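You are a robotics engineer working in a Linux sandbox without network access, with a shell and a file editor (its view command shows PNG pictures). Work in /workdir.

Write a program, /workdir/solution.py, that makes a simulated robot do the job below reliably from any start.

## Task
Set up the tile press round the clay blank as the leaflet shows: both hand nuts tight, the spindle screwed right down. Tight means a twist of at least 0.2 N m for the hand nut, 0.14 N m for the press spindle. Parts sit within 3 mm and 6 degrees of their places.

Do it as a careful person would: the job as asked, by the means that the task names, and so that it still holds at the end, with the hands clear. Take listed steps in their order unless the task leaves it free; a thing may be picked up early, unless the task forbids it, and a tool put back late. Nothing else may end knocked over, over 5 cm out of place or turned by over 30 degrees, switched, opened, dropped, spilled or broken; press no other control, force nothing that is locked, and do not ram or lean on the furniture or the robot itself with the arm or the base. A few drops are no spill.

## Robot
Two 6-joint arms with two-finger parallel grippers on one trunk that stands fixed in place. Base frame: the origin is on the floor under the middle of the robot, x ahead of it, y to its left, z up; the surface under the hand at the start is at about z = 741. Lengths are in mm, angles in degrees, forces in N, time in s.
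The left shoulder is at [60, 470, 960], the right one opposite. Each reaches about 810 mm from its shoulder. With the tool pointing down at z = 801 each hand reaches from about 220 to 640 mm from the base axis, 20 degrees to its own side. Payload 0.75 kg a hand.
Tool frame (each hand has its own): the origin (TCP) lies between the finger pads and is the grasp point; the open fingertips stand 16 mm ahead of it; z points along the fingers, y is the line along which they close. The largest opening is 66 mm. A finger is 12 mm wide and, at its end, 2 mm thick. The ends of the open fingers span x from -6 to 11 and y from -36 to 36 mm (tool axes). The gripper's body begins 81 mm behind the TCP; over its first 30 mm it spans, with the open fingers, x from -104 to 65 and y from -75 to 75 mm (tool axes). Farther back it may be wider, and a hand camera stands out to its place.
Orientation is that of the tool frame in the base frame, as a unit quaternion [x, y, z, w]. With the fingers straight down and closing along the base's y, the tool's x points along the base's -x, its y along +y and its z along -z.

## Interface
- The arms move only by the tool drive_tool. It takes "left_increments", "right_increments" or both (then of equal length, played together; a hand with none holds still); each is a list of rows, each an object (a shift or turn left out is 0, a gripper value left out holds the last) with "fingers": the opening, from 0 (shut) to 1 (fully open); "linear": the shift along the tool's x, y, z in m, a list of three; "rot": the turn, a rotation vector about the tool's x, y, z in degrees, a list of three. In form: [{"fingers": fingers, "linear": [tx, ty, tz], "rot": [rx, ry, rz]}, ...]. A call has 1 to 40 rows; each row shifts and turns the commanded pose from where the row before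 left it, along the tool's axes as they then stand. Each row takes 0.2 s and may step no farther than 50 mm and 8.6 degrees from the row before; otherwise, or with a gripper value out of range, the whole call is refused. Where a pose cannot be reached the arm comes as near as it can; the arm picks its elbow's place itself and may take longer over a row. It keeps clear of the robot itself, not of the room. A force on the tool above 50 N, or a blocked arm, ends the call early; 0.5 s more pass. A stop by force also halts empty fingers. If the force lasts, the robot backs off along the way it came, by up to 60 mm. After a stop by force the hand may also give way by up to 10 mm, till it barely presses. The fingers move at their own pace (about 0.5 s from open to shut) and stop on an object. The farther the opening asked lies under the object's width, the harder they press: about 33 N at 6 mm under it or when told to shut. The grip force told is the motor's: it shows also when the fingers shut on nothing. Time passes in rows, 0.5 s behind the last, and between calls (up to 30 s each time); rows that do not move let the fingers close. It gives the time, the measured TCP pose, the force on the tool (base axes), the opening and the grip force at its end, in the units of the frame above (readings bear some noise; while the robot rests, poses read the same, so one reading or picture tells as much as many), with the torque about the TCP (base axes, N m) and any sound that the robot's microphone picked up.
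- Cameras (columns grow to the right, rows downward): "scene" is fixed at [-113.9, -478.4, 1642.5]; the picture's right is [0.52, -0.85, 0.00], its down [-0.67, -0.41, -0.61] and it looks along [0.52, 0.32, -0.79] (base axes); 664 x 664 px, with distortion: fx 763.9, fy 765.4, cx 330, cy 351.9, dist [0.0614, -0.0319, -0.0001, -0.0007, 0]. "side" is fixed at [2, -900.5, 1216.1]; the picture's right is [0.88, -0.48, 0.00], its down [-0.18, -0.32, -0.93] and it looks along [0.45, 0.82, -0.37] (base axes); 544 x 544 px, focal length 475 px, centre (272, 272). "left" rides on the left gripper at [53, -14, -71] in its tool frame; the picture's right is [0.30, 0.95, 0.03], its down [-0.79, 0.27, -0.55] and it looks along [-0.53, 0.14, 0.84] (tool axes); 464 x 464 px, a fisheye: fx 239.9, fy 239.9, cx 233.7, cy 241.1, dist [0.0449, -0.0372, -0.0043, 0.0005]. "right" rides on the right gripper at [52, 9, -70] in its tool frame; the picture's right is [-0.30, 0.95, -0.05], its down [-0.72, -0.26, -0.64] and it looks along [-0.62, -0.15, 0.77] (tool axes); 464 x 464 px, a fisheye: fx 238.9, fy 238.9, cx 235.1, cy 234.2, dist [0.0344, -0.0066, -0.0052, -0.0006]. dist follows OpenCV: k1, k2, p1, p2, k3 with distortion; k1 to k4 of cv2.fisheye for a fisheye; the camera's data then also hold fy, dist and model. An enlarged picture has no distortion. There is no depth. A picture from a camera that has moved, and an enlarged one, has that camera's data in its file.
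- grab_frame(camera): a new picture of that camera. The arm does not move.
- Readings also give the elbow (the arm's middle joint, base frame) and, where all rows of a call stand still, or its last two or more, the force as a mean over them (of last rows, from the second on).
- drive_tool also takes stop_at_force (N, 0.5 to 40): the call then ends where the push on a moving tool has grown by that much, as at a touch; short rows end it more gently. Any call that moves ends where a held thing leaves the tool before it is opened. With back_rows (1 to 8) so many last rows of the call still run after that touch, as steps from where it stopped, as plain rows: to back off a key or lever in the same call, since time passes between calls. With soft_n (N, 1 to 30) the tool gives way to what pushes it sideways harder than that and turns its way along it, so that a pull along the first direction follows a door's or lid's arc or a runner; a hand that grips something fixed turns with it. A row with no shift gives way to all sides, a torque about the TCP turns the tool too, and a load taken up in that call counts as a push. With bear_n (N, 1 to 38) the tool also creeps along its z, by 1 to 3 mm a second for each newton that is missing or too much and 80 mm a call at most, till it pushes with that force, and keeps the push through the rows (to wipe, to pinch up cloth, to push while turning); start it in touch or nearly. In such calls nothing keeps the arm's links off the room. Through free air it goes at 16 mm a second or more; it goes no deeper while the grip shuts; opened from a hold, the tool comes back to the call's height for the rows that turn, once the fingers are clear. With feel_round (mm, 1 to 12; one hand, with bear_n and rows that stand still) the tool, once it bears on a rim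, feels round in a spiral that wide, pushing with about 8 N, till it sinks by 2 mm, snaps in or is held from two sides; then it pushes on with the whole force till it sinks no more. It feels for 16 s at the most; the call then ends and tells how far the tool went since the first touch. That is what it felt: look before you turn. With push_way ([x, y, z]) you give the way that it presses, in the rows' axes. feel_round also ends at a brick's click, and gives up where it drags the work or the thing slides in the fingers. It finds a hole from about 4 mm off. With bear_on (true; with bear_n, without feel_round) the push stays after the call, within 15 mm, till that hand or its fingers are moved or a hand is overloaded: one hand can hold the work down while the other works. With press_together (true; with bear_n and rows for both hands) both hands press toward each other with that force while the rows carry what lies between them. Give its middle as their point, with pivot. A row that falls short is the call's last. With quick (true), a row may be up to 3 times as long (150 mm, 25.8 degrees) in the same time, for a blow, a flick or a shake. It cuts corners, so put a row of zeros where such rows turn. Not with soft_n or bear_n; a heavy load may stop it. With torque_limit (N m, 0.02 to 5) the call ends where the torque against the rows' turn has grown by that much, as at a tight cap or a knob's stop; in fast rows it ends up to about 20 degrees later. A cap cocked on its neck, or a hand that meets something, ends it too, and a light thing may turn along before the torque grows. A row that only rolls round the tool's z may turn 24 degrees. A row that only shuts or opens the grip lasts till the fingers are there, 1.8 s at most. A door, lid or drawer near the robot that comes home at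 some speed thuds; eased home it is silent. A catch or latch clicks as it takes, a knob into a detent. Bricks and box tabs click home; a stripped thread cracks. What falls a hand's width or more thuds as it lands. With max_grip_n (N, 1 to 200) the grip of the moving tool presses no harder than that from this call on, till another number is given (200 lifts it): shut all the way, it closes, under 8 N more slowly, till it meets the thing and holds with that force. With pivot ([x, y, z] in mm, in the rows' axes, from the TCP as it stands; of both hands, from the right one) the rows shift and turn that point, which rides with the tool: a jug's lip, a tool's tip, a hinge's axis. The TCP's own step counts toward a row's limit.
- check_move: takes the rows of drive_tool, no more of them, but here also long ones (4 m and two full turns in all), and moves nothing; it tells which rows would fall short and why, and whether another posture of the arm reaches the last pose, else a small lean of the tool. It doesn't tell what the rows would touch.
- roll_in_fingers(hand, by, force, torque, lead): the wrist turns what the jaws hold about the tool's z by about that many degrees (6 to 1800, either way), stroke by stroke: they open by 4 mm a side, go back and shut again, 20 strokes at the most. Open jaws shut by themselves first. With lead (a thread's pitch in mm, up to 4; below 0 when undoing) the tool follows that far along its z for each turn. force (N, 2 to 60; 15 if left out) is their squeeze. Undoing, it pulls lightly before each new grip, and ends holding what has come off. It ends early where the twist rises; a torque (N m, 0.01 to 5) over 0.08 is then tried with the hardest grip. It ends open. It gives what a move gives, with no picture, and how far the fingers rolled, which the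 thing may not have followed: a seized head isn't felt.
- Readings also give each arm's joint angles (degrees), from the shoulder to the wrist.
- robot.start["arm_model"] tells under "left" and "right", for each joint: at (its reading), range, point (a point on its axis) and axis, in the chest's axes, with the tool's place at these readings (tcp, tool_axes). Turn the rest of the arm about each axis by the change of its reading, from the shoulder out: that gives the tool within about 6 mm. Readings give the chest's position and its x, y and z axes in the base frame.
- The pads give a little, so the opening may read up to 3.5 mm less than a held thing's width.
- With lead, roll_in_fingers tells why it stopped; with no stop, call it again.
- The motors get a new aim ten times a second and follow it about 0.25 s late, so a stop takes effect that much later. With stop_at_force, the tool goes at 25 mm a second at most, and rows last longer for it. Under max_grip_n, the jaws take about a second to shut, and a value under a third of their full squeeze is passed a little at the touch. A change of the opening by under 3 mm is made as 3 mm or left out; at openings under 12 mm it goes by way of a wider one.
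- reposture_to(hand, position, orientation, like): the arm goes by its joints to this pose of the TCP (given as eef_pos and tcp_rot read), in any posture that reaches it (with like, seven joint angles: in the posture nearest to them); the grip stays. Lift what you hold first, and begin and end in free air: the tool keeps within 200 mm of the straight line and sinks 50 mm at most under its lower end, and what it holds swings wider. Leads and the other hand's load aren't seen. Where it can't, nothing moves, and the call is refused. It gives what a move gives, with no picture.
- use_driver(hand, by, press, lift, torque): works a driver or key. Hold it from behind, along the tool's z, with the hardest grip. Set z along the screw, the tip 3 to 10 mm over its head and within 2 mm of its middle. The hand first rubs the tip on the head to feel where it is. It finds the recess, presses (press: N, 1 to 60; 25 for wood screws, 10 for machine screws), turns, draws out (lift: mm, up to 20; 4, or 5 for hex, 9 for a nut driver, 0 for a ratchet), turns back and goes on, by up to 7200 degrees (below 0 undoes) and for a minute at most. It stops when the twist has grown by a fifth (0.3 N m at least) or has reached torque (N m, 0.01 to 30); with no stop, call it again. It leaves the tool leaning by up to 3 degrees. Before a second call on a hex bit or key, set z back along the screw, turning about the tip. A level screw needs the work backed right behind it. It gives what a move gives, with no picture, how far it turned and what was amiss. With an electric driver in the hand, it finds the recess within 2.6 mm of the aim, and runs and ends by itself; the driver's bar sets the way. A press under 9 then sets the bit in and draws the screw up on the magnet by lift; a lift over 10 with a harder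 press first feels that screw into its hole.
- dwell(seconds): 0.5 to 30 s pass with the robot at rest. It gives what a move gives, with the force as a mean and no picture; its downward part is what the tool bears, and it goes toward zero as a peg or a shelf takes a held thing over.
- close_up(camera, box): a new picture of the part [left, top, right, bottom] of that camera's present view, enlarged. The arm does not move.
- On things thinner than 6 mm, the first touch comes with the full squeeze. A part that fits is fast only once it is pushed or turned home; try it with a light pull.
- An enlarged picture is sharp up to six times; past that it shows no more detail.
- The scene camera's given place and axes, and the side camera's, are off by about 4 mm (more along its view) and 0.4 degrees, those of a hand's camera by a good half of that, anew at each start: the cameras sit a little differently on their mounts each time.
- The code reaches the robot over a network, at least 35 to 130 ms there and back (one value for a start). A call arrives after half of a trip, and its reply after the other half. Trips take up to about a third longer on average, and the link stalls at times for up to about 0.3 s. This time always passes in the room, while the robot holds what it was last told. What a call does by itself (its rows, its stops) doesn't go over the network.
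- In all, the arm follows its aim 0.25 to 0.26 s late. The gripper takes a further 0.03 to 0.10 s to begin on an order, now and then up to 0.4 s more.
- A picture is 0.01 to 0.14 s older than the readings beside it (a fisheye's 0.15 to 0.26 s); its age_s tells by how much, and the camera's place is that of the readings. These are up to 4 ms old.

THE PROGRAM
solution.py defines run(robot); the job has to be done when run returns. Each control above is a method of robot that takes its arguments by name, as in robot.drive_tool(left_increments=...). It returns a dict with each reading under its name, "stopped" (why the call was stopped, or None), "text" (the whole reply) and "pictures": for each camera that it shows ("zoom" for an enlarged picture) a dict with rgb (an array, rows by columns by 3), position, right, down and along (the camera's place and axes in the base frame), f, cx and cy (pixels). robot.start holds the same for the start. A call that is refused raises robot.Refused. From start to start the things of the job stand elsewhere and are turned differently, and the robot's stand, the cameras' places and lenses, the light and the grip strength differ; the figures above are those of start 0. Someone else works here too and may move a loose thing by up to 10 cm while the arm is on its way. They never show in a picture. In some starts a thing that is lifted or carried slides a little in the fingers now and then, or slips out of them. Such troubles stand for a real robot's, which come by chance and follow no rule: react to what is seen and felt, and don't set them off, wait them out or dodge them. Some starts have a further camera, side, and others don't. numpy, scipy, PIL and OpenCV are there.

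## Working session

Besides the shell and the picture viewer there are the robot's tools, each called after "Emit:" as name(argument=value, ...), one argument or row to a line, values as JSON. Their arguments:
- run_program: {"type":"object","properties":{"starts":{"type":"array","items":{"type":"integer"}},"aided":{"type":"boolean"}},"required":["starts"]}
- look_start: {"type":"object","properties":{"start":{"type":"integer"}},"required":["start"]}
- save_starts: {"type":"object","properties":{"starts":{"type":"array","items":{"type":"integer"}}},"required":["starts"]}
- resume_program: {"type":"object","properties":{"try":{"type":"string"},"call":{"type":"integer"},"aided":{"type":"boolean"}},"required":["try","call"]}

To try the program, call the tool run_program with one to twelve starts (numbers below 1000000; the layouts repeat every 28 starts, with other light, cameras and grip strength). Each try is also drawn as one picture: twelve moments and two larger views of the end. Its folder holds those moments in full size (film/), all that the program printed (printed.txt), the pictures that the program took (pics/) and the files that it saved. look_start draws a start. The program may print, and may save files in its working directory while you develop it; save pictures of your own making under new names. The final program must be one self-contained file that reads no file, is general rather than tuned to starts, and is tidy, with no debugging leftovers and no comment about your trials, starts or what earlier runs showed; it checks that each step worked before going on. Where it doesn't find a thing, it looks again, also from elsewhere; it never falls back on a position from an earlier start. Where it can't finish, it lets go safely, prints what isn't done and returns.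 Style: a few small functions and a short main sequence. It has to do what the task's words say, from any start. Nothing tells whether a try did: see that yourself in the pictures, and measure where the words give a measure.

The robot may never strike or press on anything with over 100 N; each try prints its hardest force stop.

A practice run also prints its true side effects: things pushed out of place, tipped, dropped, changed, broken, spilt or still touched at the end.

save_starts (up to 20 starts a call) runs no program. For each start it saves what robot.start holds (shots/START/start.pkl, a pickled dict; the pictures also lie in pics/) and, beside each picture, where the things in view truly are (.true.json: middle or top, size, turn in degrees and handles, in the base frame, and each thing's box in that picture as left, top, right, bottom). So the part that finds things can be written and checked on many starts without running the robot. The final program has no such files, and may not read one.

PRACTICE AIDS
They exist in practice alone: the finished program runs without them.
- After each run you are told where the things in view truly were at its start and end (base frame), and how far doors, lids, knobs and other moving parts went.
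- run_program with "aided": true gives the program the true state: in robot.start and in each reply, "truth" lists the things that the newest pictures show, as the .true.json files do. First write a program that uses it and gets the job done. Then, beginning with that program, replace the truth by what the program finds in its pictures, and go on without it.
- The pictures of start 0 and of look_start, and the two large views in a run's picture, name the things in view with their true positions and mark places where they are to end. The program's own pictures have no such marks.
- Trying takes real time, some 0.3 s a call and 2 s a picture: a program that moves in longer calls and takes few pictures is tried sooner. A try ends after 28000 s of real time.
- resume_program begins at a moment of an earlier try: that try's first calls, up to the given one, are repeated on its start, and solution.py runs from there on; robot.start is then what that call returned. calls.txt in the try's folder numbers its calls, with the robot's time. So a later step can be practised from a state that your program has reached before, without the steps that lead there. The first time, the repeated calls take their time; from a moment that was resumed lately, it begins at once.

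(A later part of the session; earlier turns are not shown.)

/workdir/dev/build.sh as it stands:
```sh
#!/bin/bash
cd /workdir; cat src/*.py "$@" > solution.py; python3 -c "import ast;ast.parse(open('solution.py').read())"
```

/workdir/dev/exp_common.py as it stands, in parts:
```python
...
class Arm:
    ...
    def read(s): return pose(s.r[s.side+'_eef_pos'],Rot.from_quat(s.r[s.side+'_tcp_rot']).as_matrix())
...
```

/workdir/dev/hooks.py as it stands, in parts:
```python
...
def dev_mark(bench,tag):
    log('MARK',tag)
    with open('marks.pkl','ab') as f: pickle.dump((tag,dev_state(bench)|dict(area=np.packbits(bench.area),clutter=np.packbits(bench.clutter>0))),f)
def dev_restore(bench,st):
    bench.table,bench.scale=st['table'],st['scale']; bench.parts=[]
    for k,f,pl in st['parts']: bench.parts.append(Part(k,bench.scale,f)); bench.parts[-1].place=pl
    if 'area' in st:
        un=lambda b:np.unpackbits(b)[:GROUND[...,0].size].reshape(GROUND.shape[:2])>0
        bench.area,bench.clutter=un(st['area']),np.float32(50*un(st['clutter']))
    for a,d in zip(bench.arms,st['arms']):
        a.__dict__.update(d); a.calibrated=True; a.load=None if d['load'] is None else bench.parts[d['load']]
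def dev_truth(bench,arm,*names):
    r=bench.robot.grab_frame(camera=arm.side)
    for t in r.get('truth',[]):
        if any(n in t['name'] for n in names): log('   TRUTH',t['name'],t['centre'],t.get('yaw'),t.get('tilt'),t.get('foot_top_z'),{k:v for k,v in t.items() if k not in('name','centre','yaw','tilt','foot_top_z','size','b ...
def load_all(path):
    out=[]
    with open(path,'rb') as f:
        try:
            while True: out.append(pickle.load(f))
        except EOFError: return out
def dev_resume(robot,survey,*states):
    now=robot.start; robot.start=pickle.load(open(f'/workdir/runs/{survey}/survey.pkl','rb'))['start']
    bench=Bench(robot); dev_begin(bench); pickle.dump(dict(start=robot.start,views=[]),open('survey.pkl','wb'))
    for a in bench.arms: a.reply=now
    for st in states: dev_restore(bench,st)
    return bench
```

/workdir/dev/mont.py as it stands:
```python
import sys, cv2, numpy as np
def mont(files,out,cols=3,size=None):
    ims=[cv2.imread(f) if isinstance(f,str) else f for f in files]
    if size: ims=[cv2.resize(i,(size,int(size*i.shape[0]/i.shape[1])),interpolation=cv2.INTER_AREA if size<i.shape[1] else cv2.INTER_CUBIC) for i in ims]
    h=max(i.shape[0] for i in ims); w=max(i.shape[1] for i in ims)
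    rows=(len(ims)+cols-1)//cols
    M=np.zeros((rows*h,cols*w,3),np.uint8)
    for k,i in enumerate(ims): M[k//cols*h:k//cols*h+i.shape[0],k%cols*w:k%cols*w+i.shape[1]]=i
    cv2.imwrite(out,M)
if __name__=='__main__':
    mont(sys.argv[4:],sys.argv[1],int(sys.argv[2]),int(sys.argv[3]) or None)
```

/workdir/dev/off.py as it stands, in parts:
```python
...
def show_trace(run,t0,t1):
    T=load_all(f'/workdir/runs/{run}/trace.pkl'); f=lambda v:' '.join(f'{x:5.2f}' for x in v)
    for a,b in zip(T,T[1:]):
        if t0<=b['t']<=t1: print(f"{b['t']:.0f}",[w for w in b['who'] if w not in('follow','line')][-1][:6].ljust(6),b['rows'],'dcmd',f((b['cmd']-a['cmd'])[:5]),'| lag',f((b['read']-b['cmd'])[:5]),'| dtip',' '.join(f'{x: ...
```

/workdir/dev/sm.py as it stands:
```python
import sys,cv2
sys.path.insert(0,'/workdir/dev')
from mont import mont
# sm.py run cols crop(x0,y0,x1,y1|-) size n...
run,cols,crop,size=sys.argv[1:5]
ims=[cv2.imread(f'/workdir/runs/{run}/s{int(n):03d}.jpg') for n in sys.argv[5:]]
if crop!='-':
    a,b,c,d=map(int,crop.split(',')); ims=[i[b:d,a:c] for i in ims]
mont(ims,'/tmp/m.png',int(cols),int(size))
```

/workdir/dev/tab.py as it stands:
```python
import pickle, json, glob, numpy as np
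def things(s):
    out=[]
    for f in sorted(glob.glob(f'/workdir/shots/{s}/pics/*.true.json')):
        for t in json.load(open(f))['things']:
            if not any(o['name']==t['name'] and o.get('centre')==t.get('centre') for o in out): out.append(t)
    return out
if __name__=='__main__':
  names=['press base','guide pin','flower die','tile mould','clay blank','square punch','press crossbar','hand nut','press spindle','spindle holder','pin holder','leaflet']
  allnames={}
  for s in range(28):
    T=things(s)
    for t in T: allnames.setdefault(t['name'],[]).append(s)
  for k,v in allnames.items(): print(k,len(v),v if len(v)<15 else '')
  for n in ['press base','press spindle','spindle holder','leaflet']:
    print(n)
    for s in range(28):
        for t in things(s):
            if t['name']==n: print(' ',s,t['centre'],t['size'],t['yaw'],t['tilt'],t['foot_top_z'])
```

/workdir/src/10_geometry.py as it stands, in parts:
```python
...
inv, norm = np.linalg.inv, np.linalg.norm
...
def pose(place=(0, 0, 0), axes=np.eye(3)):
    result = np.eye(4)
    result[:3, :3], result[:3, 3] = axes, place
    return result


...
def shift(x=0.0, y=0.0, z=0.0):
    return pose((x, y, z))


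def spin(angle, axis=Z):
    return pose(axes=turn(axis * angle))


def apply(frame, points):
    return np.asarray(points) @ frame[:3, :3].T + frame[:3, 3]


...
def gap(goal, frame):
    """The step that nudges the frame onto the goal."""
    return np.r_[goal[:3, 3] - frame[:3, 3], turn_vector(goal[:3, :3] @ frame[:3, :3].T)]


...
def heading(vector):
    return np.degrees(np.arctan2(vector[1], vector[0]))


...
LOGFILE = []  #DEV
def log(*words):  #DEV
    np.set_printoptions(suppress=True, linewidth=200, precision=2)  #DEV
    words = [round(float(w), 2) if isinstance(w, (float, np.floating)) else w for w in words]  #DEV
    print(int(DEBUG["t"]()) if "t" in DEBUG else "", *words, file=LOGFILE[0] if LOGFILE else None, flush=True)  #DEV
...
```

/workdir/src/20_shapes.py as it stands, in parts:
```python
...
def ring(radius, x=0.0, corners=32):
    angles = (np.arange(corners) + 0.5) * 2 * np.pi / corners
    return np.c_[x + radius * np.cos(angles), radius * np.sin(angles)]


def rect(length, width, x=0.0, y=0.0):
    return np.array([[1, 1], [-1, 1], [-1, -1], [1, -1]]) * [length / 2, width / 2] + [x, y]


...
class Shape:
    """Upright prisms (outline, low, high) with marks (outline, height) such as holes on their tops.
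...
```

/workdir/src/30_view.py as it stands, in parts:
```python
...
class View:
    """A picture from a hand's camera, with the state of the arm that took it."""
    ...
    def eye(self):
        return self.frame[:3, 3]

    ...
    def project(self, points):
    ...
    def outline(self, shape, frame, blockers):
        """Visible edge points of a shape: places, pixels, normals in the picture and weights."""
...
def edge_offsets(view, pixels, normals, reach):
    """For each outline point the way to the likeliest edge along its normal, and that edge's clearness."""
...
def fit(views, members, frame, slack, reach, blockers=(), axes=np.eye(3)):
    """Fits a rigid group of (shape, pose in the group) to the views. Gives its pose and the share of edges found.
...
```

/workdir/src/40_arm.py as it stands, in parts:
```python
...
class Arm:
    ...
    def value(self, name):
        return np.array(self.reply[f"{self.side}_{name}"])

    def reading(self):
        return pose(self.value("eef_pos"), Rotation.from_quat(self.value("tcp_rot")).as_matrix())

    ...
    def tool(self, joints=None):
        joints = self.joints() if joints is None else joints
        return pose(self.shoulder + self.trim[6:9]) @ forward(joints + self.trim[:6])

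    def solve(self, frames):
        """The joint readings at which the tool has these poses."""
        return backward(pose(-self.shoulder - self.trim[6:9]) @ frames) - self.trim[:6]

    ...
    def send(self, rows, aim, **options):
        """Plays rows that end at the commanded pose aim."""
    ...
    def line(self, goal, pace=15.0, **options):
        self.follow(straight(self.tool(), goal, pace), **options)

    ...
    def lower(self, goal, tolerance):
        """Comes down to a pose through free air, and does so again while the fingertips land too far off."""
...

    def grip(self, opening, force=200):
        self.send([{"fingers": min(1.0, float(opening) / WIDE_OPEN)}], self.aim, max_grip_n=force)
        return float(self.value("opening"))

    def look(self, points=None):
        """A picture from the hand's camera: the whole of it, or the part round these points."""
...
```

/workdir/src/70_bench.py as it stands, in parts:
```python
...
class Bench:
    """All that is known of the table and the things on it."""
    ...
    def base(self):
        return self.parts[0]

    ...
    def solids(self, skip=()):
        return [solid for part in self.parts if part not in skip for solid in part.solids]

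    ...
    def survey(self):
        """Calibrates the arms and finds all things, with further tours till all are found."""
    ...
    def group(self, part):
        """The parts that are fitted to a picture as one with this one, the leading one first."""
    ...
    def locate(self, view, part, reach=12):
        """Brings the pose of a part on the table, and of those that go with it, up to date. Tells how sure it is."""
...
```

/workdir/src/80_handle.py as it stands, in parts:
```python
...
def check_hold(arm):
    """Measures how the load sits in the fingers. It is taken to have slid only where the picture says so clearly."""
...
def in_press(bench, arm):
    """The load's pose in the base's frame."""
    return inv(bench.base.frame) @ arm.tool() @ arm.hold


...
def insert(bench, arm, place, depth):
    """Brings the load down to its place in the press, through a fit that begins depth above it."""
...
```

Emit:
resume_program(
  try="011_start1",
  call=138,
  aided=true,
)

```text
start 1: the program ran to its end; ended at 595 s after 285 calls; force stops 0; side effects: press nut2 is still touched; picture: runs/017_start1/film.png
truly, at the start (base frame, mm): press base middle [492.0, 138.0, 806.0], turned -41.0 degrees; guide pin middle [290.0, 263.0, 773.0], turned 55.0 degrees; guide pin middle [298.0, 226.0, 773.0], turned -46.0 degrees; flower die middle [365.0, 464.0, 753.0], turned -167.0 degrees; tile mould middle [476.0, 347.0, 756.0], turned -17.0 degrees; clay blank middle [360.0, 368.0, 752.0], turned -114.0 degrees; square punch middle [503.0, -29.0, 760.0], turned 32.0 degrees; press crossbar middle [321.0, 99.0, 756.0], turned -77.0 degrees; hand nut middle [336.0, -95.0, 754.0], turned -5.0 degrees; hand nut middle [354.0, -140.0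, 754.0], turned -66.0 degrees; press spindle middle [418.0, -137.0, 762.0], turned -180.0 degrees; spindle holder middle [551.0, -127.0, 766.0], turned -71.0 degrees; pin holder middle [294.0, 245.0, 756.0], turned -78.0 degrees; folded orange t-shirt middle [413.0, 669.0, 777.0]
truly, at the end (base frame, mm): press base middle [424.0, 200.0, 806.0], turned -41.0 degrees; guide pin middle [398.0, 223.0, 776.0], turned -52.0 degrees; guide pin middle [452.0, 176.0, 776.0], turned 50.0 degrees; flower die middle [425.0, 200.0, 774.0], turned 139.0 degrees; tile mould middle [425.0, 199.0, 785.0], turned -40.0 degrees; clay blank middle [425.0, 201.0, 785.0], turned 140.0 degrees; square punch middle [425.0, 198.0, 803.0], turned -40.0 degrees; press crossbar middle [424.0, 199.0, 847.0], turned -41.0 degrees; hand nut middle [336.0, -95.0, 754.0], turned -5.0 degrees; hand nut middle [482.0, 149.0, 872.0], turned 72.0 degrees; press spindle middle [418.0, -137.0, 762.0], turned -180.0 degrees; pin holder middle [292.0, 246.0, 756.0], turned -77.0 degrees; leaflet middle [780.0, 88.0, 887.0], turned -72.0 degrees; spindle holder middle [551.0, -127.0, 766.0], turned -71.0 degrees
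```

```bash
cd /workdir && cat runs/017_start1/log.txt | grep -vE "snap|locate|line up|   lower|MARK|hold|gripped" | tr -s ' ' | cut -c1-150
```

```text
198 plan pin 0.06 now 0.03 direct 0.06 arm 0 goal [451.69 176.58 756.04] lean 9.89 10.02 w 7.52
210 pick pin off [-1.39 0.42 -0.25 0.22 0.04 -0.18]
230 lined 11.75 [-0.17 0.27 18.21 0.23 0.35 0.28] [-0.6 -0.1 0.3]
233 work 0 [ 0.54 0.2 4.07 0.1 0.1 -0.05] [ 1.3 -0.5 0.7]
234 work 0 [ 0.31 0.17 -2.74 0.09 0.09 -0.16] [-0.2 1.5 5.2]
238 TRUTH guide pin [290.0, 263.0, 773.0] 56.0 0 [752.0, 795.0] {}
238 TRUTH guide pin [451.0, 177.0, 776.0] 50.0 0 [754.0, 798.0] {}
238 plan pin 0.01 now 0.01 direct 0.01 arm 0 goal [399.98 222.86 755.33] lean 4.8 4.65 w 7.52
255 pick pin off [ 0.47 -0.46 0.09 0.17 -0.28 -0.78]
272 lined 11.75 [ 0.21 0.88 16.65 -0.09 0.04 0.1 ] [ 0.7 -0.9 1.1]
275 work 0 [-0.72 0.45 3.54 -0.05 -0.07 0.25] [0.4 0. 2.3]
276 work 0 [-0.76 0.1 -2.19 -0.14 0.14 0.24] [0.2 0.7 6.7]
280 TRUTH guide pin [397.0, 223.0, 776.0] -57.0 0 [754.0, 798.0] {}
280 TRUTH guide pin [451.0, 177.0, 776.0] 50.0 0 [754.0, 798.0] {}
280 plan die 0.01 now 0.01 direct 0.01 arm 0 goal [424.61 200.56 767.27] lean 5.04 4.86 w 52.63
291 pick die off [-0.84 0.08 -1.18 0.09 0.09 0.02]
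306 lined 31.49 [-0.13 0.28 35.66 -0.01 -0.05 0.11] [-0.1 -1.1 0.5]
309 work 0 [-1.19 0.24 26.22 0.01 0.21 0.14] [ 0.4 -0.5 0.9]
311 work 0 [-0.48 0.19 -0.72 0.01 0.21 0.14] [-1.2 1.1 5.5]
315 TRUTH flower die [424.0, 199.0, 774.0] 139.0 0 [768.0, 780.0] {}
315 plan mould 0.0 now 0.0 direct 0.0 arm 0 goal [424.85 200.48 776.26] lean 0.11 0.03 w 52.63
325 pick mould off [-0.39 0.77 -0.12 -0.13 -0.12 0.05]
337 lined 23.03 [ 0.1 -0.72 27.94 -0.02 0.17 0.15] [-0.1 0.5 -0.3]
340 work 0 [ 0.25 -1.03 14.93 0.03 0.06 0.26] [-0.3 -0.7 0.3]
342 work 0 [-0.93 -0.91 -1.12 0.04 0.32 0.37] [-0.9 1.1 5.8]
346 TRUTH tile mould [425.0, 199.0, 785.0] -41.0 0 [776.0, 795.0] {}
346 plan clay 0.0 now 0.0 direct 0.0 arm 0 goal [425.07 200.56 790.57] lean 0.08 0.24 w 40.41
360 pick clay off [ 0.39 -0.04 -0.73 0.12 -0.14 0.06]
375 lined 4.23 [-0.14 -0.6 10.98 -0.35 0.1 -0.4 ] [1.2 0.3 0.5]
377 work 0 [-0.14 -2.35 -1.35 0. 0.13 0.44] [-1. 1.5 5. ]
377 work 0 [-0.14 -2.35 -1.35 0. 0.13 0.44] [-1. 1.5 5. ]
381 TRUTH clay blank [425.0, 201.0, 785.0] 140.0 0 [780.0, 790.0] {}
381 plan punch 0.7 now 0.53 direct 0.7 arm 0 goal [425.35 200.28 789.69] lean 25.05 24.65 w 20.68
396 pick punch off [-0.05 -0.95 0.24 -0.21 -0.29 0.52]
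418 lined 4.7 [-0.6 -0.6 9.89 -0.2 -0.06 -0.03] [-0.5 0.6 0.6]
421 work 0 [-1.57 0.44 -0.35 0.16 0.31 0.09] [1.8 0.6 2.8]
421 work 0 [-1.57 0.44 -0.35 0.16 0.31 0.09] [1.8 0.6 2.8]
425 TRUTH square punch [425.0, 198.0, 803.0] -40.0 0 [790.0, 817.0] {}
425 plan crossbar 0.0 now 0.0 direct 0.0 arm 0 goal [425.8 197.97 837.99] lean 0.17 0.76 w 30.08
436 TROUBLE the crossbar has been moved
448 search crossbar 150 0.81
448 plan crossbar 0.0 now 0.0 direct 0.0 arm 0 goal [425.8 197.97 837.99] lean 0.07 0.76 w 30.08
460 pick crossbar off [ 0.62 0.26 -0.73 0.18 0.08 -0.03]
474 lined 27.26 [ 0.36 0.29 34.8 0.27 0.02 -0.06] [ 1.2 -1.1 0.6]
476 work 0 [-0.55 0.33 28.58 0.19 0.49 -0.06] [-5.5 3.4 18.9]
481 work 2.0 [-0.58 0.4 28.56 0.21 0.74 -0.2 ] [-7.4 5.3 18. ]
486 work 3.0 [-0.63 0.36 28.43 0.13 1.21 -0.2 ] [-8.2 4.6 19.1]
491 work 4.0 [ 2.65 -0.87 6.97 0.07 -0.69 -0.07] [-1.9 2.8 -2.9]
493 work 0 [ 0.65 -1.37 2.13 -0.09 -0.01 0.05] [-9.1 8.4 22.4]
497 TRUTH press crossbar [424.0, 199.0, 847.0] -41.0 0 [838.0, 856.0] {}
497 plan nut 0.78 now 0.01 direct 1000.0 arm 1 via [305. -0. 747.34] lean 4.99 4.99 w 26.03
516 pick nut off [ 0.03 -1.15 -0.47 -0.43 0.23 0.12]
531 plan nut 0.08 now 0.08 direct 0.08 arm 0 goal [478.82 153.14 851.41] lean 0.22 0.63 w 26.03
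556 pick nut off [-0.34 0.95 -0.19 0.19 -0.17 0.3 ]
577 lined 12.88 [ 2. -1.34 19.1 -0.1 0.31 0.19] [ 0.5 -0.3 1.7]
580 work 0 [-3.78 -0.23 13.06 -0.1 0.47 -0.27] [-0.5 1.5 15.3]
585 work 2.0 [-4.64 -0.09 13.08 -0.02 1.04 -0.16] [ 0.9 -0.6 13.7]
590 work 3.0 [-5.3 -0.08 13.09 -0.1 1.28 -0.04] [-0.7 0.1 12.5]
595 work 4.0 [-6.1 0.01 13.01 -0.18 1.69 0.19] [-2.1 1.7 12.5]
```

```bash
cd /workdir && awk '$1>530' runs/017_start1/log.txt | grep -E "lower|hold|locate|snap" | tr -s ' ' | cut -c1-130 | paste -sd' ' | sed 's/ [0-9]* snap / #/g' | fold -w 4000; python3 - <<'E'
exec(open('/workdir/dev/off.py').read())
show_trace('017_start1',560,582)
import re
L=[l for l in open('/workdir/runs/017_start1/log.txt') if 'lower' in l]; M=np.array([[float(x) for x in l.split('[')[1].split(']')[0].split()] for l in L]); print(len(M),M.std(0),M.mean(0))
E
```

```text
531 locate nut 0.78 [ 0.49 0.06 -1.25 -0.03 0.06 -0.34] #65 547 locate nut 0.68 [ 0.37 0.42 -0.99 0.05 -0.05 -1.41] #66 549 lower [-2.94 -1.37 -1.48 0.4 0.27 -0.49] 550 lower [ 0.12 -2.5 0.35 -0.04 -0.1 0.15] 551 locate nut 0.69 [ 0.08 0.12 0.7 0.03 -0.03 0.16] #67 553 lower [ 0.56 -3.08 1.7 -0.74 -0.16 -0.33] 554 lower [-0.31 1.16 -0.47 0.15 -0.15 0.15] 556 locate nut 0.71 [ 0.04 -0.06 -0.04 0.03 -0.03 0.15] #68 560 hold nut 0.64 [ 0.02 0.24 -0.33 0.13 -0.46 -0.33] 0.67 [ 0.09 0.22 -0.77 0.23 -1.35 -0.57] #69 569 hold nut 0.7 [ 0.08 -0.05 -0.1 0.04 -0.2 0.1 ] 0.77 [-0.75 0.07 0.28 -0.02 -2.33 -0.09] #70 569 locate base 0.67 [ 0.52 0.34 -0.3 -0.08 -0.12 -0.21] #71 571 lower [ 0.27 -0.43 -2.57 0.07 -0.04 -0.24] 573 lower [ 1.46 1.5 -0.07 0.06 -0.05 -0.01] 574 lower [1.73 0.73 0.82 0.05 0.07 0.33] 576 lower [ 0.14 -2.26 0.62 -0.06 0.06 -0.24] 577 locate base 0.67 [-0.04 0.28 -0.6 0.19 0.24 0.06] #72
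569 go     36 dcmd 24.85 -9.47 -4.39  0.97 13.57 | lag  0.17  1.21  0.14 -0.63 -0.63 | dtip 177.2 156.9 112.7
572 go     4 dcmd -0.24  2.27  2.76  0.32 -3.64 | lag  0.17 -0.64 -0.28 -0.18  0.47 | dtip -1.4  1.8 -15.8
573 go     4 dcmd  0.00  0.00  0.00  0.00  0.00 | lag -0.08 -0.46 -0.11 -0.18  0.12 | dtip -1.2 -1.9 -2.5
575 go     5 dcmd  0.24  0.00  0.00  0.00  0.00 | lag -0.30 -0.64  0.39 -0.10 -0.29 | dtip -0.3  0.8 -0.9
576 go     5 dcmd  0.00  0.00  0.00  0.00 -0.00 | lag  0.03 -0.70  0.46 -0.01 -0.22 | dtip  1.6  3.0  0.2
580 insert 10 dcmd -0.20  1.18  0.82  0.01 -1.70 | lag  0.08 -0.42 -1.76 -0.03  1.26 | dtip  3.6 -4.6 -6.2
581 push   1 dcmd  0.00  0.09  0.13  0.00 -0.22 | lag  0.08 -0.58 -1.77 -0.04  1.26 | dtip  0.2 -0.2  0.0Traceback (most recent call last):
  File "<stdin>", line 4, in <module>
ValueError: could not convert string to float: '424.0,'
```

```bash
cd /workdir && python3 - <<'E'
p='/workdir/src/40_arm.py'; s=open(p).read()
s=s.replace('''    def grip(self''','''    def bear(self, force, **options):
        """Presses straight down with this force."""
        self.send([{}], self.aim, bear_n=force, push_way=(-self.tool()[2, :3]).tolist(), **options)
        self.aim = self.reading()

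    def roll(self, angle, **options):
        self.reply, self.rested = self.robot.roll_in_fingers(hand=self.side, by=angle, **options), False
        self.aim = self.reading()

    def grip(self''')
open(p,'w').write(s)
E
cat >> dev/hooks.py <<'E'
def said(arm): return ' / '.join(l for l in arm.reply['text'].split('\n') if not l.startswith(('left_','right_','chest','t:')))
def mark(run,tag): return [m[1] for m in load_all(f'/workdir/runs/{run}/marks.pkl') if m[0]==tag][-1]
E
cat > dev/x_nut.py <<'E'

def run(robot):
    bench=dev_resume(robot,'011_start1',mark('017_start1','nut on')); arm=bench.arms[0]; s=bench.scale
    try:
        P=in_press(bench,arm); place=shift(-75*s,0,110.3*s)@spin(heading(P[:3,0])); depth=13.7*s
        goal=lambda h,d=(0,0): bench.base.frame@shift(*d,h)@place@inv(arm.hold)
        for d in [(2,0),(-2,0),(0,2.5),(0,0)]:
            arm.line(goal(depth+25),5); check_hold(arm); bench.locate(arm.look(),bench.base)
            arm.lower(goal(depth+5,d),1.2); log('lined',d,gap(in_press(bench,arm),place))
            try: arm.bear(6,feel_round=4)
            except Stopped as e: log(e)
            log('felt',gap(in_press(bench,arm),place),arm.value('ft_force'),said(arm)); dev_truth(bench,arm,'nut')
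        log('hold',arm.hold[:3,3]); dev_mark(bench,'felt')
        for k in range(3):
            arm.roll(360,lead=1.25,torque=.3); log('rolled',gap(in_press(bench,arm),place),arm.value('ft_force'),arm.value('opening'),arm.reply['stopped'],said(arm)); dev_truth(bench,arm,'nut')
    except Exception: log(traceback.format_exc()); print(traceback.format_exc()[-600:])
E
dev/build.sh dev/hooks.py dev/x_nut.py; tail -2 runs/017_start1/calls.txt
```

```text
422 591.0 s drive_tool
423 595.2 s drive_tool
```

Emit:
resume_program(
  try="017_start1",
  call=423,
  aided=true,
)

```text
start 1: the program ran to its end; ended at 818 s after 40 calls; force stops 0; side effects: the hand isn't clear of press head; picture: runs/018_start1/film.png
truly, at the start (base frame, mm): press base middle [492.0, 138.0, 806.0], turned -41.0 degrees; guide pin middle [290.0, 263.0, 773.0], turned 55.0 degrees; guide pin middle [298.0, 226.0, 773.0], turned -46.0 degrees; flower die middle [365.0, 464.0, 753.0], turned -167.0 degrees; tile mould middle [476.0, 347.0, 756.0], turned -17.0 degrees; clay blank middle [360.0, 368.0, 752.0], turned -114.0 degrees; square punch middle [503.0, -29.0, 760.0], turned 32.0 degrees; press crossbar middle [321.0, 99.0, 756.0], turned -77.0 degrees; hand nut middle [336.0, -95.0, 754.0], turned -5.0 degrees; hand nut middle [354.0, -140.0, 754.0], turned -66.0 degrees; press spindle middle [418.0, -137.0, 762.0], turned -180.0 degrees; spindle holder middle [551.0, -127.0, 766.0], turned -71.0 degrees; pin holder middle [294.0, 245.0, 756.0], turned -78.0 degrees; folded orange t-shirt middle [413.0, 669.0, 777.0]
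truly, at the end (base frame, mm): press base middle [423.0, 200.0, 806.0], turned -41.0 degrees; guide pin middle [396.0, 224.0, 776.0], turned -52.0 degrees; guide pin middle [450.0, 177.0, 776.0], turned 50.0 degrees; flower die middle [424.0, 201.0, 774.0], turned 139.0 degrees; tile mould middle [424.0, 200.0, 785.0], turned -40.0 degrees; clay blank middle [424.0, 202.0, 785.0], turned 140.0 degrees; square punch middle [424.0, 199.0, 803.0], turned -40.0 degrees; press crossbar middle [423.0, 200.0, 847.0], turned -41.0 degrees; hand nut middle [336.0, -95.0, 754.0], turned -5.0 degrees; hand nut middle [476.0, 154.0, 864.0], turned -83.0 degrees; press spindle middle [418.0, -137.0, 762.0], turned -180.0 degrees; pin holder middle [292.0, 246.0, 756.0], turned -77.0 degrees; leaflet middle [780.0, 88.0, 887.0], turned -72.0 degrees; spindle holder middle [551.0, -127.0, 766.0], turned -71.0 degrees
```

```bash
cd /workdir && cat runs/018_start1/log.txt | grep -vE "snap|locate|line up|   lower|MARK|hold nut|gripped|336.0" | tr -s ' ' | cut -c1-500
```

```text
600 lined (2, 0) [ 1.11 -0. 18.22 -0.07 -0.26 -0.22]
608 the left arm was stopped: stopped in row 1 (left hand): it sank and bears again, or is held from two sides; the commanded pose is now the measured one
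608 felt [ 1.19 2.21 10.13 -0.1 0.22 -0.91] [-1.8 2.2 6.5] left joints allow a turn about the tool's z of: [40.0, -300.0] / the left tool went since the first touch: [-3.1, -0.1, -5.1] / stopped in row 1 (left hand): it sank and bears again, or is held from two sides; the commanded pose is now the measured one
608 TRUTH hand nut [477.0, 154.0, 867.0] 72.0 0 [860.0, 875.0] {}
618 lined (-2, 0) [-4.15 1.02 17.87 0.02 0.15 -0.08]
631 the left arm was stopped: stopped in row 1 (left hand): it sank and bears again, or is held from two sides; the commanded pose is now the measured one
631 felt [-16.16 -6.75 4.04 0.1 0.39 -0.2 ] [-1.2 0.1 5.4] left joints allow a turn about the tool's z of: [40.0, -300.0] / the left tool went since the first touch: [13.2, -1.0, -11.4] / stopped in row 1 (left hand): it sank and bears again, or is held from two sides; the commanded pose is now the measured one
631 TRUTH hand nut [497.0, 150.0, 861.0] 73.0 0 [853.0, 868.0] {}
638 lined (0, 2.5) [-0.09 1.49 17.36 0.12 0.01 0.02]
648 the left arm was stopped: stopped in row 1 (left hand): it sank and bears again, or is held from two sides; the commanded pose is now the measured one
648 felt [ 2.87 2.54 10.02 -0.19 1.15 0.34] [ 0.8 -0.6 -2.6] left joints allow a turn about the tool's z of: [40.0, -300.0] / the left tool went since the first touch: [-4.1, 2.0, -5.1] / stopped in row 1 (left hand): it sank and bears again, or is held from two sides; the commanded pose is now the measured one
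648 TRUTH hand nut [477.0, 154.0, 867.0] 74.0 0 [860.0, 875.0] {}
657 lined (0, 0) [-0.14 -0.24 18.52 0.03 0.05 0.09]
667 the left arm was stopped: stopped in row 1 (left hand): it sank and bears again, or is held from two sides; the commanded pose is now the measured one
667 felt [ 2.09 2.27 10.95 -0.04 -0.02 0.34] [-2.1 1.7 5.2] left joints allow a turn about the tool's z of: [40.0, -300.0] / the left tool went since the first touch: [-4.7, 0.4, -4.9] / stopped in row 1 (left hand): it sank and bears again, or is held from two sides; the commanded pose is now the measured one
667 TRUTH hand nut [476.0, 154.0, 867.0] 73.0 0 [860.0, 875.0] {}
667 hold [ 0.12 0.1 21.75]
716 rolled [ 3.2 1.83 9.2 -0.2 -0.84 -8.6 ] [-1.4 2. -0.6] 40.1 None fingers rolled: 360.0 / strokes: 6
716 TRUTH hand nut [476.0, 154.0, 866.0] 71.0 0 [858.0, 874.0] {}
756 rolled [ 1.74 -1.14 -0.14 -1.2 -0.74 -7.53] [0.6 0.5 0.4] 65.5 None fingers rolled: 360.0 / strokes: 3
756 TRUTH hand nut [476.0, 154.0, 865.0] 65.0 0 [857.0, 872.0] {}
818 rolled [ 1.12 0.72 0.97 -1.68 -1.54 -16.09] [-3. 2.4 -0.6] 65.7 None fingers rolled: 153.0 / strokes: 3
818 TRUTH hand nut [476.0, 154.0, 864.0] -83.0 0 [857.0, 872.0] {}
```

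```bash
cd /workdir && cat runs/018_start1/log.txt | grep -E "locate|hold nut" | tr -s ' ' | cut -c1-140; cp runs/017_start1/s072.jpg runs/018_start1/s072.jpg; python3 dev/sm.py 018_start1 3 - 440 72 7 8
```

```text
598 hold nut 0.55 [ 0.11 -0. -0.17 0.04 -0.24 0.13] 0.71 [-0.51 -0.01 -0.5 0. -3.08 -0.1 ]
598 locate base 0.68 [ 0.25 0.76 -1.28 0.06 0.37 0.91]
611 hold nut 0.66 [ 0.32 -0.12 -0.07 -0.16 -0.19 0.32] 0.68 [-0.55 -0. 0.48 -0.22 -2.16 0.2 ]
611 locate base 0.65 [0.21 0.26 0.57 0.06 0.19 0.34]
634 hold nut 0.64 [ 0.08 0.01 -0.14 -0.08 -0.16 0.19] 0.63 [-1.14 0.01 0.58 0.39 -2.93 0.2 ]
634 locate base 0.62 [-0.09 -0.67 0.3 -0.01 0.34 -0.29]
651 hold nut 0.66 [ 0.14 0.02 -0.18 0.08 -0.23 -0.22] 0.66 [ 0.07 0.03 -0.52 -0.1 -1.36 -0.32]
651 locate base 0.66 [-1.35 0.53 -0.45 0.01 0.32 -0.2 ]
```

View /tmp/m.png

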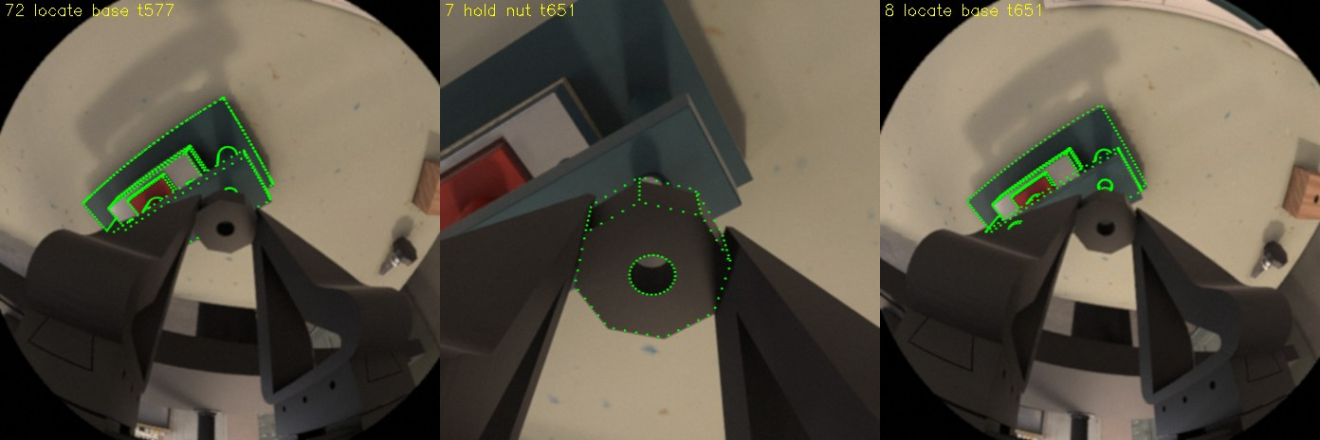

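```bash
cd /workdir && cat >> dev/off.py <<'E'
def off_bench(run):
    rob=types.SimpleNamespace(start=pickle.load(open(f'/workdir/runs/{run}/survey.pkl','rb'))['start']); return Bench(rob)
def snap_view(bench,rec):
    dev_restore(bench,rec['state']); r=rec['view']; a=bench.arms[r['side']=='right']
    v=View(a,dict(r['pic'],rgb=cv2.imdecode(r['pic']['rgb'],1))); v.joints,v.opening,v.frame=r['joints'],r['opening'],r['frame']; return v
def snaps(run): return load_all(f'/workdir/runs/{run}/snaps.pkl')
def quiet(): LOGFILE[:]=[open('/dev/null','w')]
E
cat > dev/t_model.py <<'E'
exec(open('/workdir/dev/off.py').read())
# joint fit of shape parameters with a free pose per view
def mk(s,q):
    L,W,lo,hi,pr,pt,sr,st,px,hx,hr=q
    return Shape(s,[(rect(L,W),lo,hi)]+[(ring(pr,x),hi,pt) for x in(-px,px)]+[(ring(sr,x,16),pt,st) for x in(-px,px)],[(ring(hr,x),hi) for x in(-hx,hx)])
q0=np.array([200,100,0,20,9,95,4,124,75,37.7,4.3])
for run,ns in (('011_start1',range(1,19)),('011_start9',(1,2)),('011_start26',(1,2,13,14)),('017_start1',None)):
    b=off_bench(run); data=[]
    for rec in snaps(run):
        if rec['tag']=='locate base' and (rec['n'] in ns if ns else rec['n']<26):
            v=snap_view(b,rec); data.append([v,b.base.frame,b.solids([b.base])])
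    s=b.scale; q=q0.copy()
    for it in range(5):
        sh=mk(s,q); H=np.diag(1/np.r_[.01,np.ones(10)*2]**2); g=H@(q0-q); sc=[]; tl=[]
        dE=[]
        for k in range(len(q)):
            e=mk(s,q+np.eye(len(q))[k]*1e-4).edges; dE.append((e[:,:3]-sh.edges[:,:3])/1e-4 if len(e)==len(sh.edges) else 0*sh.edges[:,:3])
        for d in data:
            v,f,bl=d; f,score=fit([v],[(sh,np.eye(4))],f,(10,10,10,3,3,10),1.5,bl); d[1]=f; sc.append(score); tl.append(np.r_[f[2,3],np.degrees(f[:2,2])])
            P,px,N,W=v.outline(sh,f,bl); off,cl=edge_offsets(v,px,N,3); idx=cdist(apply(inv(f),P),sh.edges[:,:3]).argmin(1)
            R=np.stack([((v.project(P+.1*w)-px)*N).sum(1)*10 for w in(X,Y,Z)],1); Jp=np.c_[R,np.radians(np.cross(P-f[:3,3],R))]
            Jq=np.stack([(R*(e[idx]@f[:3,:3].T)).sum(1) for e in dE],1); w=W*cl/(1+(off/1.2)**2)**2
            A=np.linalg.solve((Jp.T*w)@Jp+1e-3*np.eye(6),(Jp.T*w)@np.c_[Jq,off]); Jr=np.c_[Jq,off]-Jp@A
            H+=(Jr[:,:-1].T*w)@Jr[:,:-1]; g+=(Jr[:,:-1].T*w)@Jr[:,-1]
        q=q+np.linalg.solve(H,g)
    print(run,round(s,3),len(data),q,np.mean(sc).round(2),'\n   sd',np.sqrt(np.diag(inv(H))),'z,tilt',np.mean(tl,0),np.std(tl,0))
E
python3 dev/t_model.py; python3 - <<'E'
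import sys; sys.path.insert(0,'/workdir/dev')
from tab import things
for s in (1,9,26): print([t['size'] for t in things(s) if t['name'] in('press base','press crossbar')])
E
```

```text
011_start1 0.94 18 [200.   100.37  -0.08  19.51   8.88  95.54   3.92 124.03  75.05  37.99   3.68] 0.47 
   sd [0.01 0.13 1.14 1.02 0.03 1.02 0.03 1.02 0.09 0.08 0.05] z,tilt [747.93  -0.02   0.06] [0.72 1.18 1.18]
011_start9 0.99 2 [200.   100.49  -0.64  19.23   8.94  96.1    3.48 124.31  74.98  37.87   3.78] 0.73 
   sd [0.01 0.35 1.38 1.06 0.07 1.09 0.06 1.08 0.17 0.21 0.15] z,tilt [736.81   0.06   0.89] [0.16 0.29 0.29]
011_start26 0.943 4 [200.   100.03  -0.28  19.92   8.81  96.03   3.77 123.33  75.06  37.93   3.82] 0.53 
   sd [0.01 0.33 1.1  1.02 0.06 1.02 0.05 1.04 0.13 0.13 0.09] z,tilt [746.29  -0.2   -0.08] [1.12 0.26 0.35]
017_start1 0.94 9 [200.    99.87   0.    19.99   8.85  95.29   3.86 123.72  75.28  38.31   4.28] 0.59 
   sd [0.01 0.15 2.   1.16 0.03 1.16 0.02 1.16 0.12 0.14 0.09] z,tilt [748.91  -0.02  -0.11] [0.29 0.27 0.32]
[[188.0, 94.0, 118.0], [179.0, 30.0, 18.0]]
[[198.0, 99.0, 124.0], [188.0, 32.0, 19.0]]
[[188.0, 94.0, 117.0], [178.0, 30.0, 18.0]]
```

```bash
cd /workdir && cat > dev/t_model2.py <<'E'
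exec(open('/workdir/dev/off.py').read())
for run in ('017_start1','014_start1'):
  b=off_bench(run); R={}
  for rec in snaps(run):
    if rec['tag']=='locate base':
        v=snap_view(b,rec); G=b.group(b.base)
        if len(G)<4: continue
        f0=b.base.frame; f0=pose(f0[:3,3])@spin(heading(f0[:3,0]))
        f,sc=fit([v],b.base.alone,f0,(10,10,5,.5,.5,10),2,b.solids([b.base]))
        if sc<.5: continue
        for p in G[1:]:
            g,s2=fit([v],p.alone,f@p.place,(.7,.7,5,.01,.01,2),2.5,b.solids([p]))
            if s2>.45: R.setdefault(p.kind,[]).append((inv(f)@g)[2,3]/b.scale)
  for k,z in R.items(): print(k,np.median(z).round(1),np.round(z,1))
E
python3 dev/t_model2.py; ls runs/005_*/ | head -30
```

```text
die 20.4 [21.4 20.8 19.4 20.  22.  17.4 18.7 20.  21.1 24.6]
pin 7.4 [4.1 6.8 7.4 7.4 8.2 8.6 9.  7.4]
mould 30.0 [29.9 31.  30.6 28.9 30.2 29.7 32.6 30.4 29.5 32.5 28.4 26.4]
clay 34.0 [34.]
punch 45.5 [46.5 47.  44.5 44.3]
crossbar 95.8 [95.8 96.1 95.5]
die 20.4 [21.2 20.4 20.3 19.5 20.3 20.4 21.  20.9 20.7 18.3]
pin 8.4 [ 6.4  8.4 10.4  7.2  9.   6.5  8.7  8.3  9.7]
mould 30.3 [29.5 31.4 30.2 30.5 30.3 30.7 30.1 29.5 31.7]
clay 30.6 [30.6]
punch 48.2 [48.2]
runs/005_start0/:
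calls.txt
film
film.png
log.pkl
pics
printed.txt
solution.py

runs/005_start14/:
calls.txt
film
film.png
log.pkl
pics
printed.txt
solution.py

runs/005_start17/:
calls.txt
film
film.png
log.pkl
pics
printed.txt
solution.py
```

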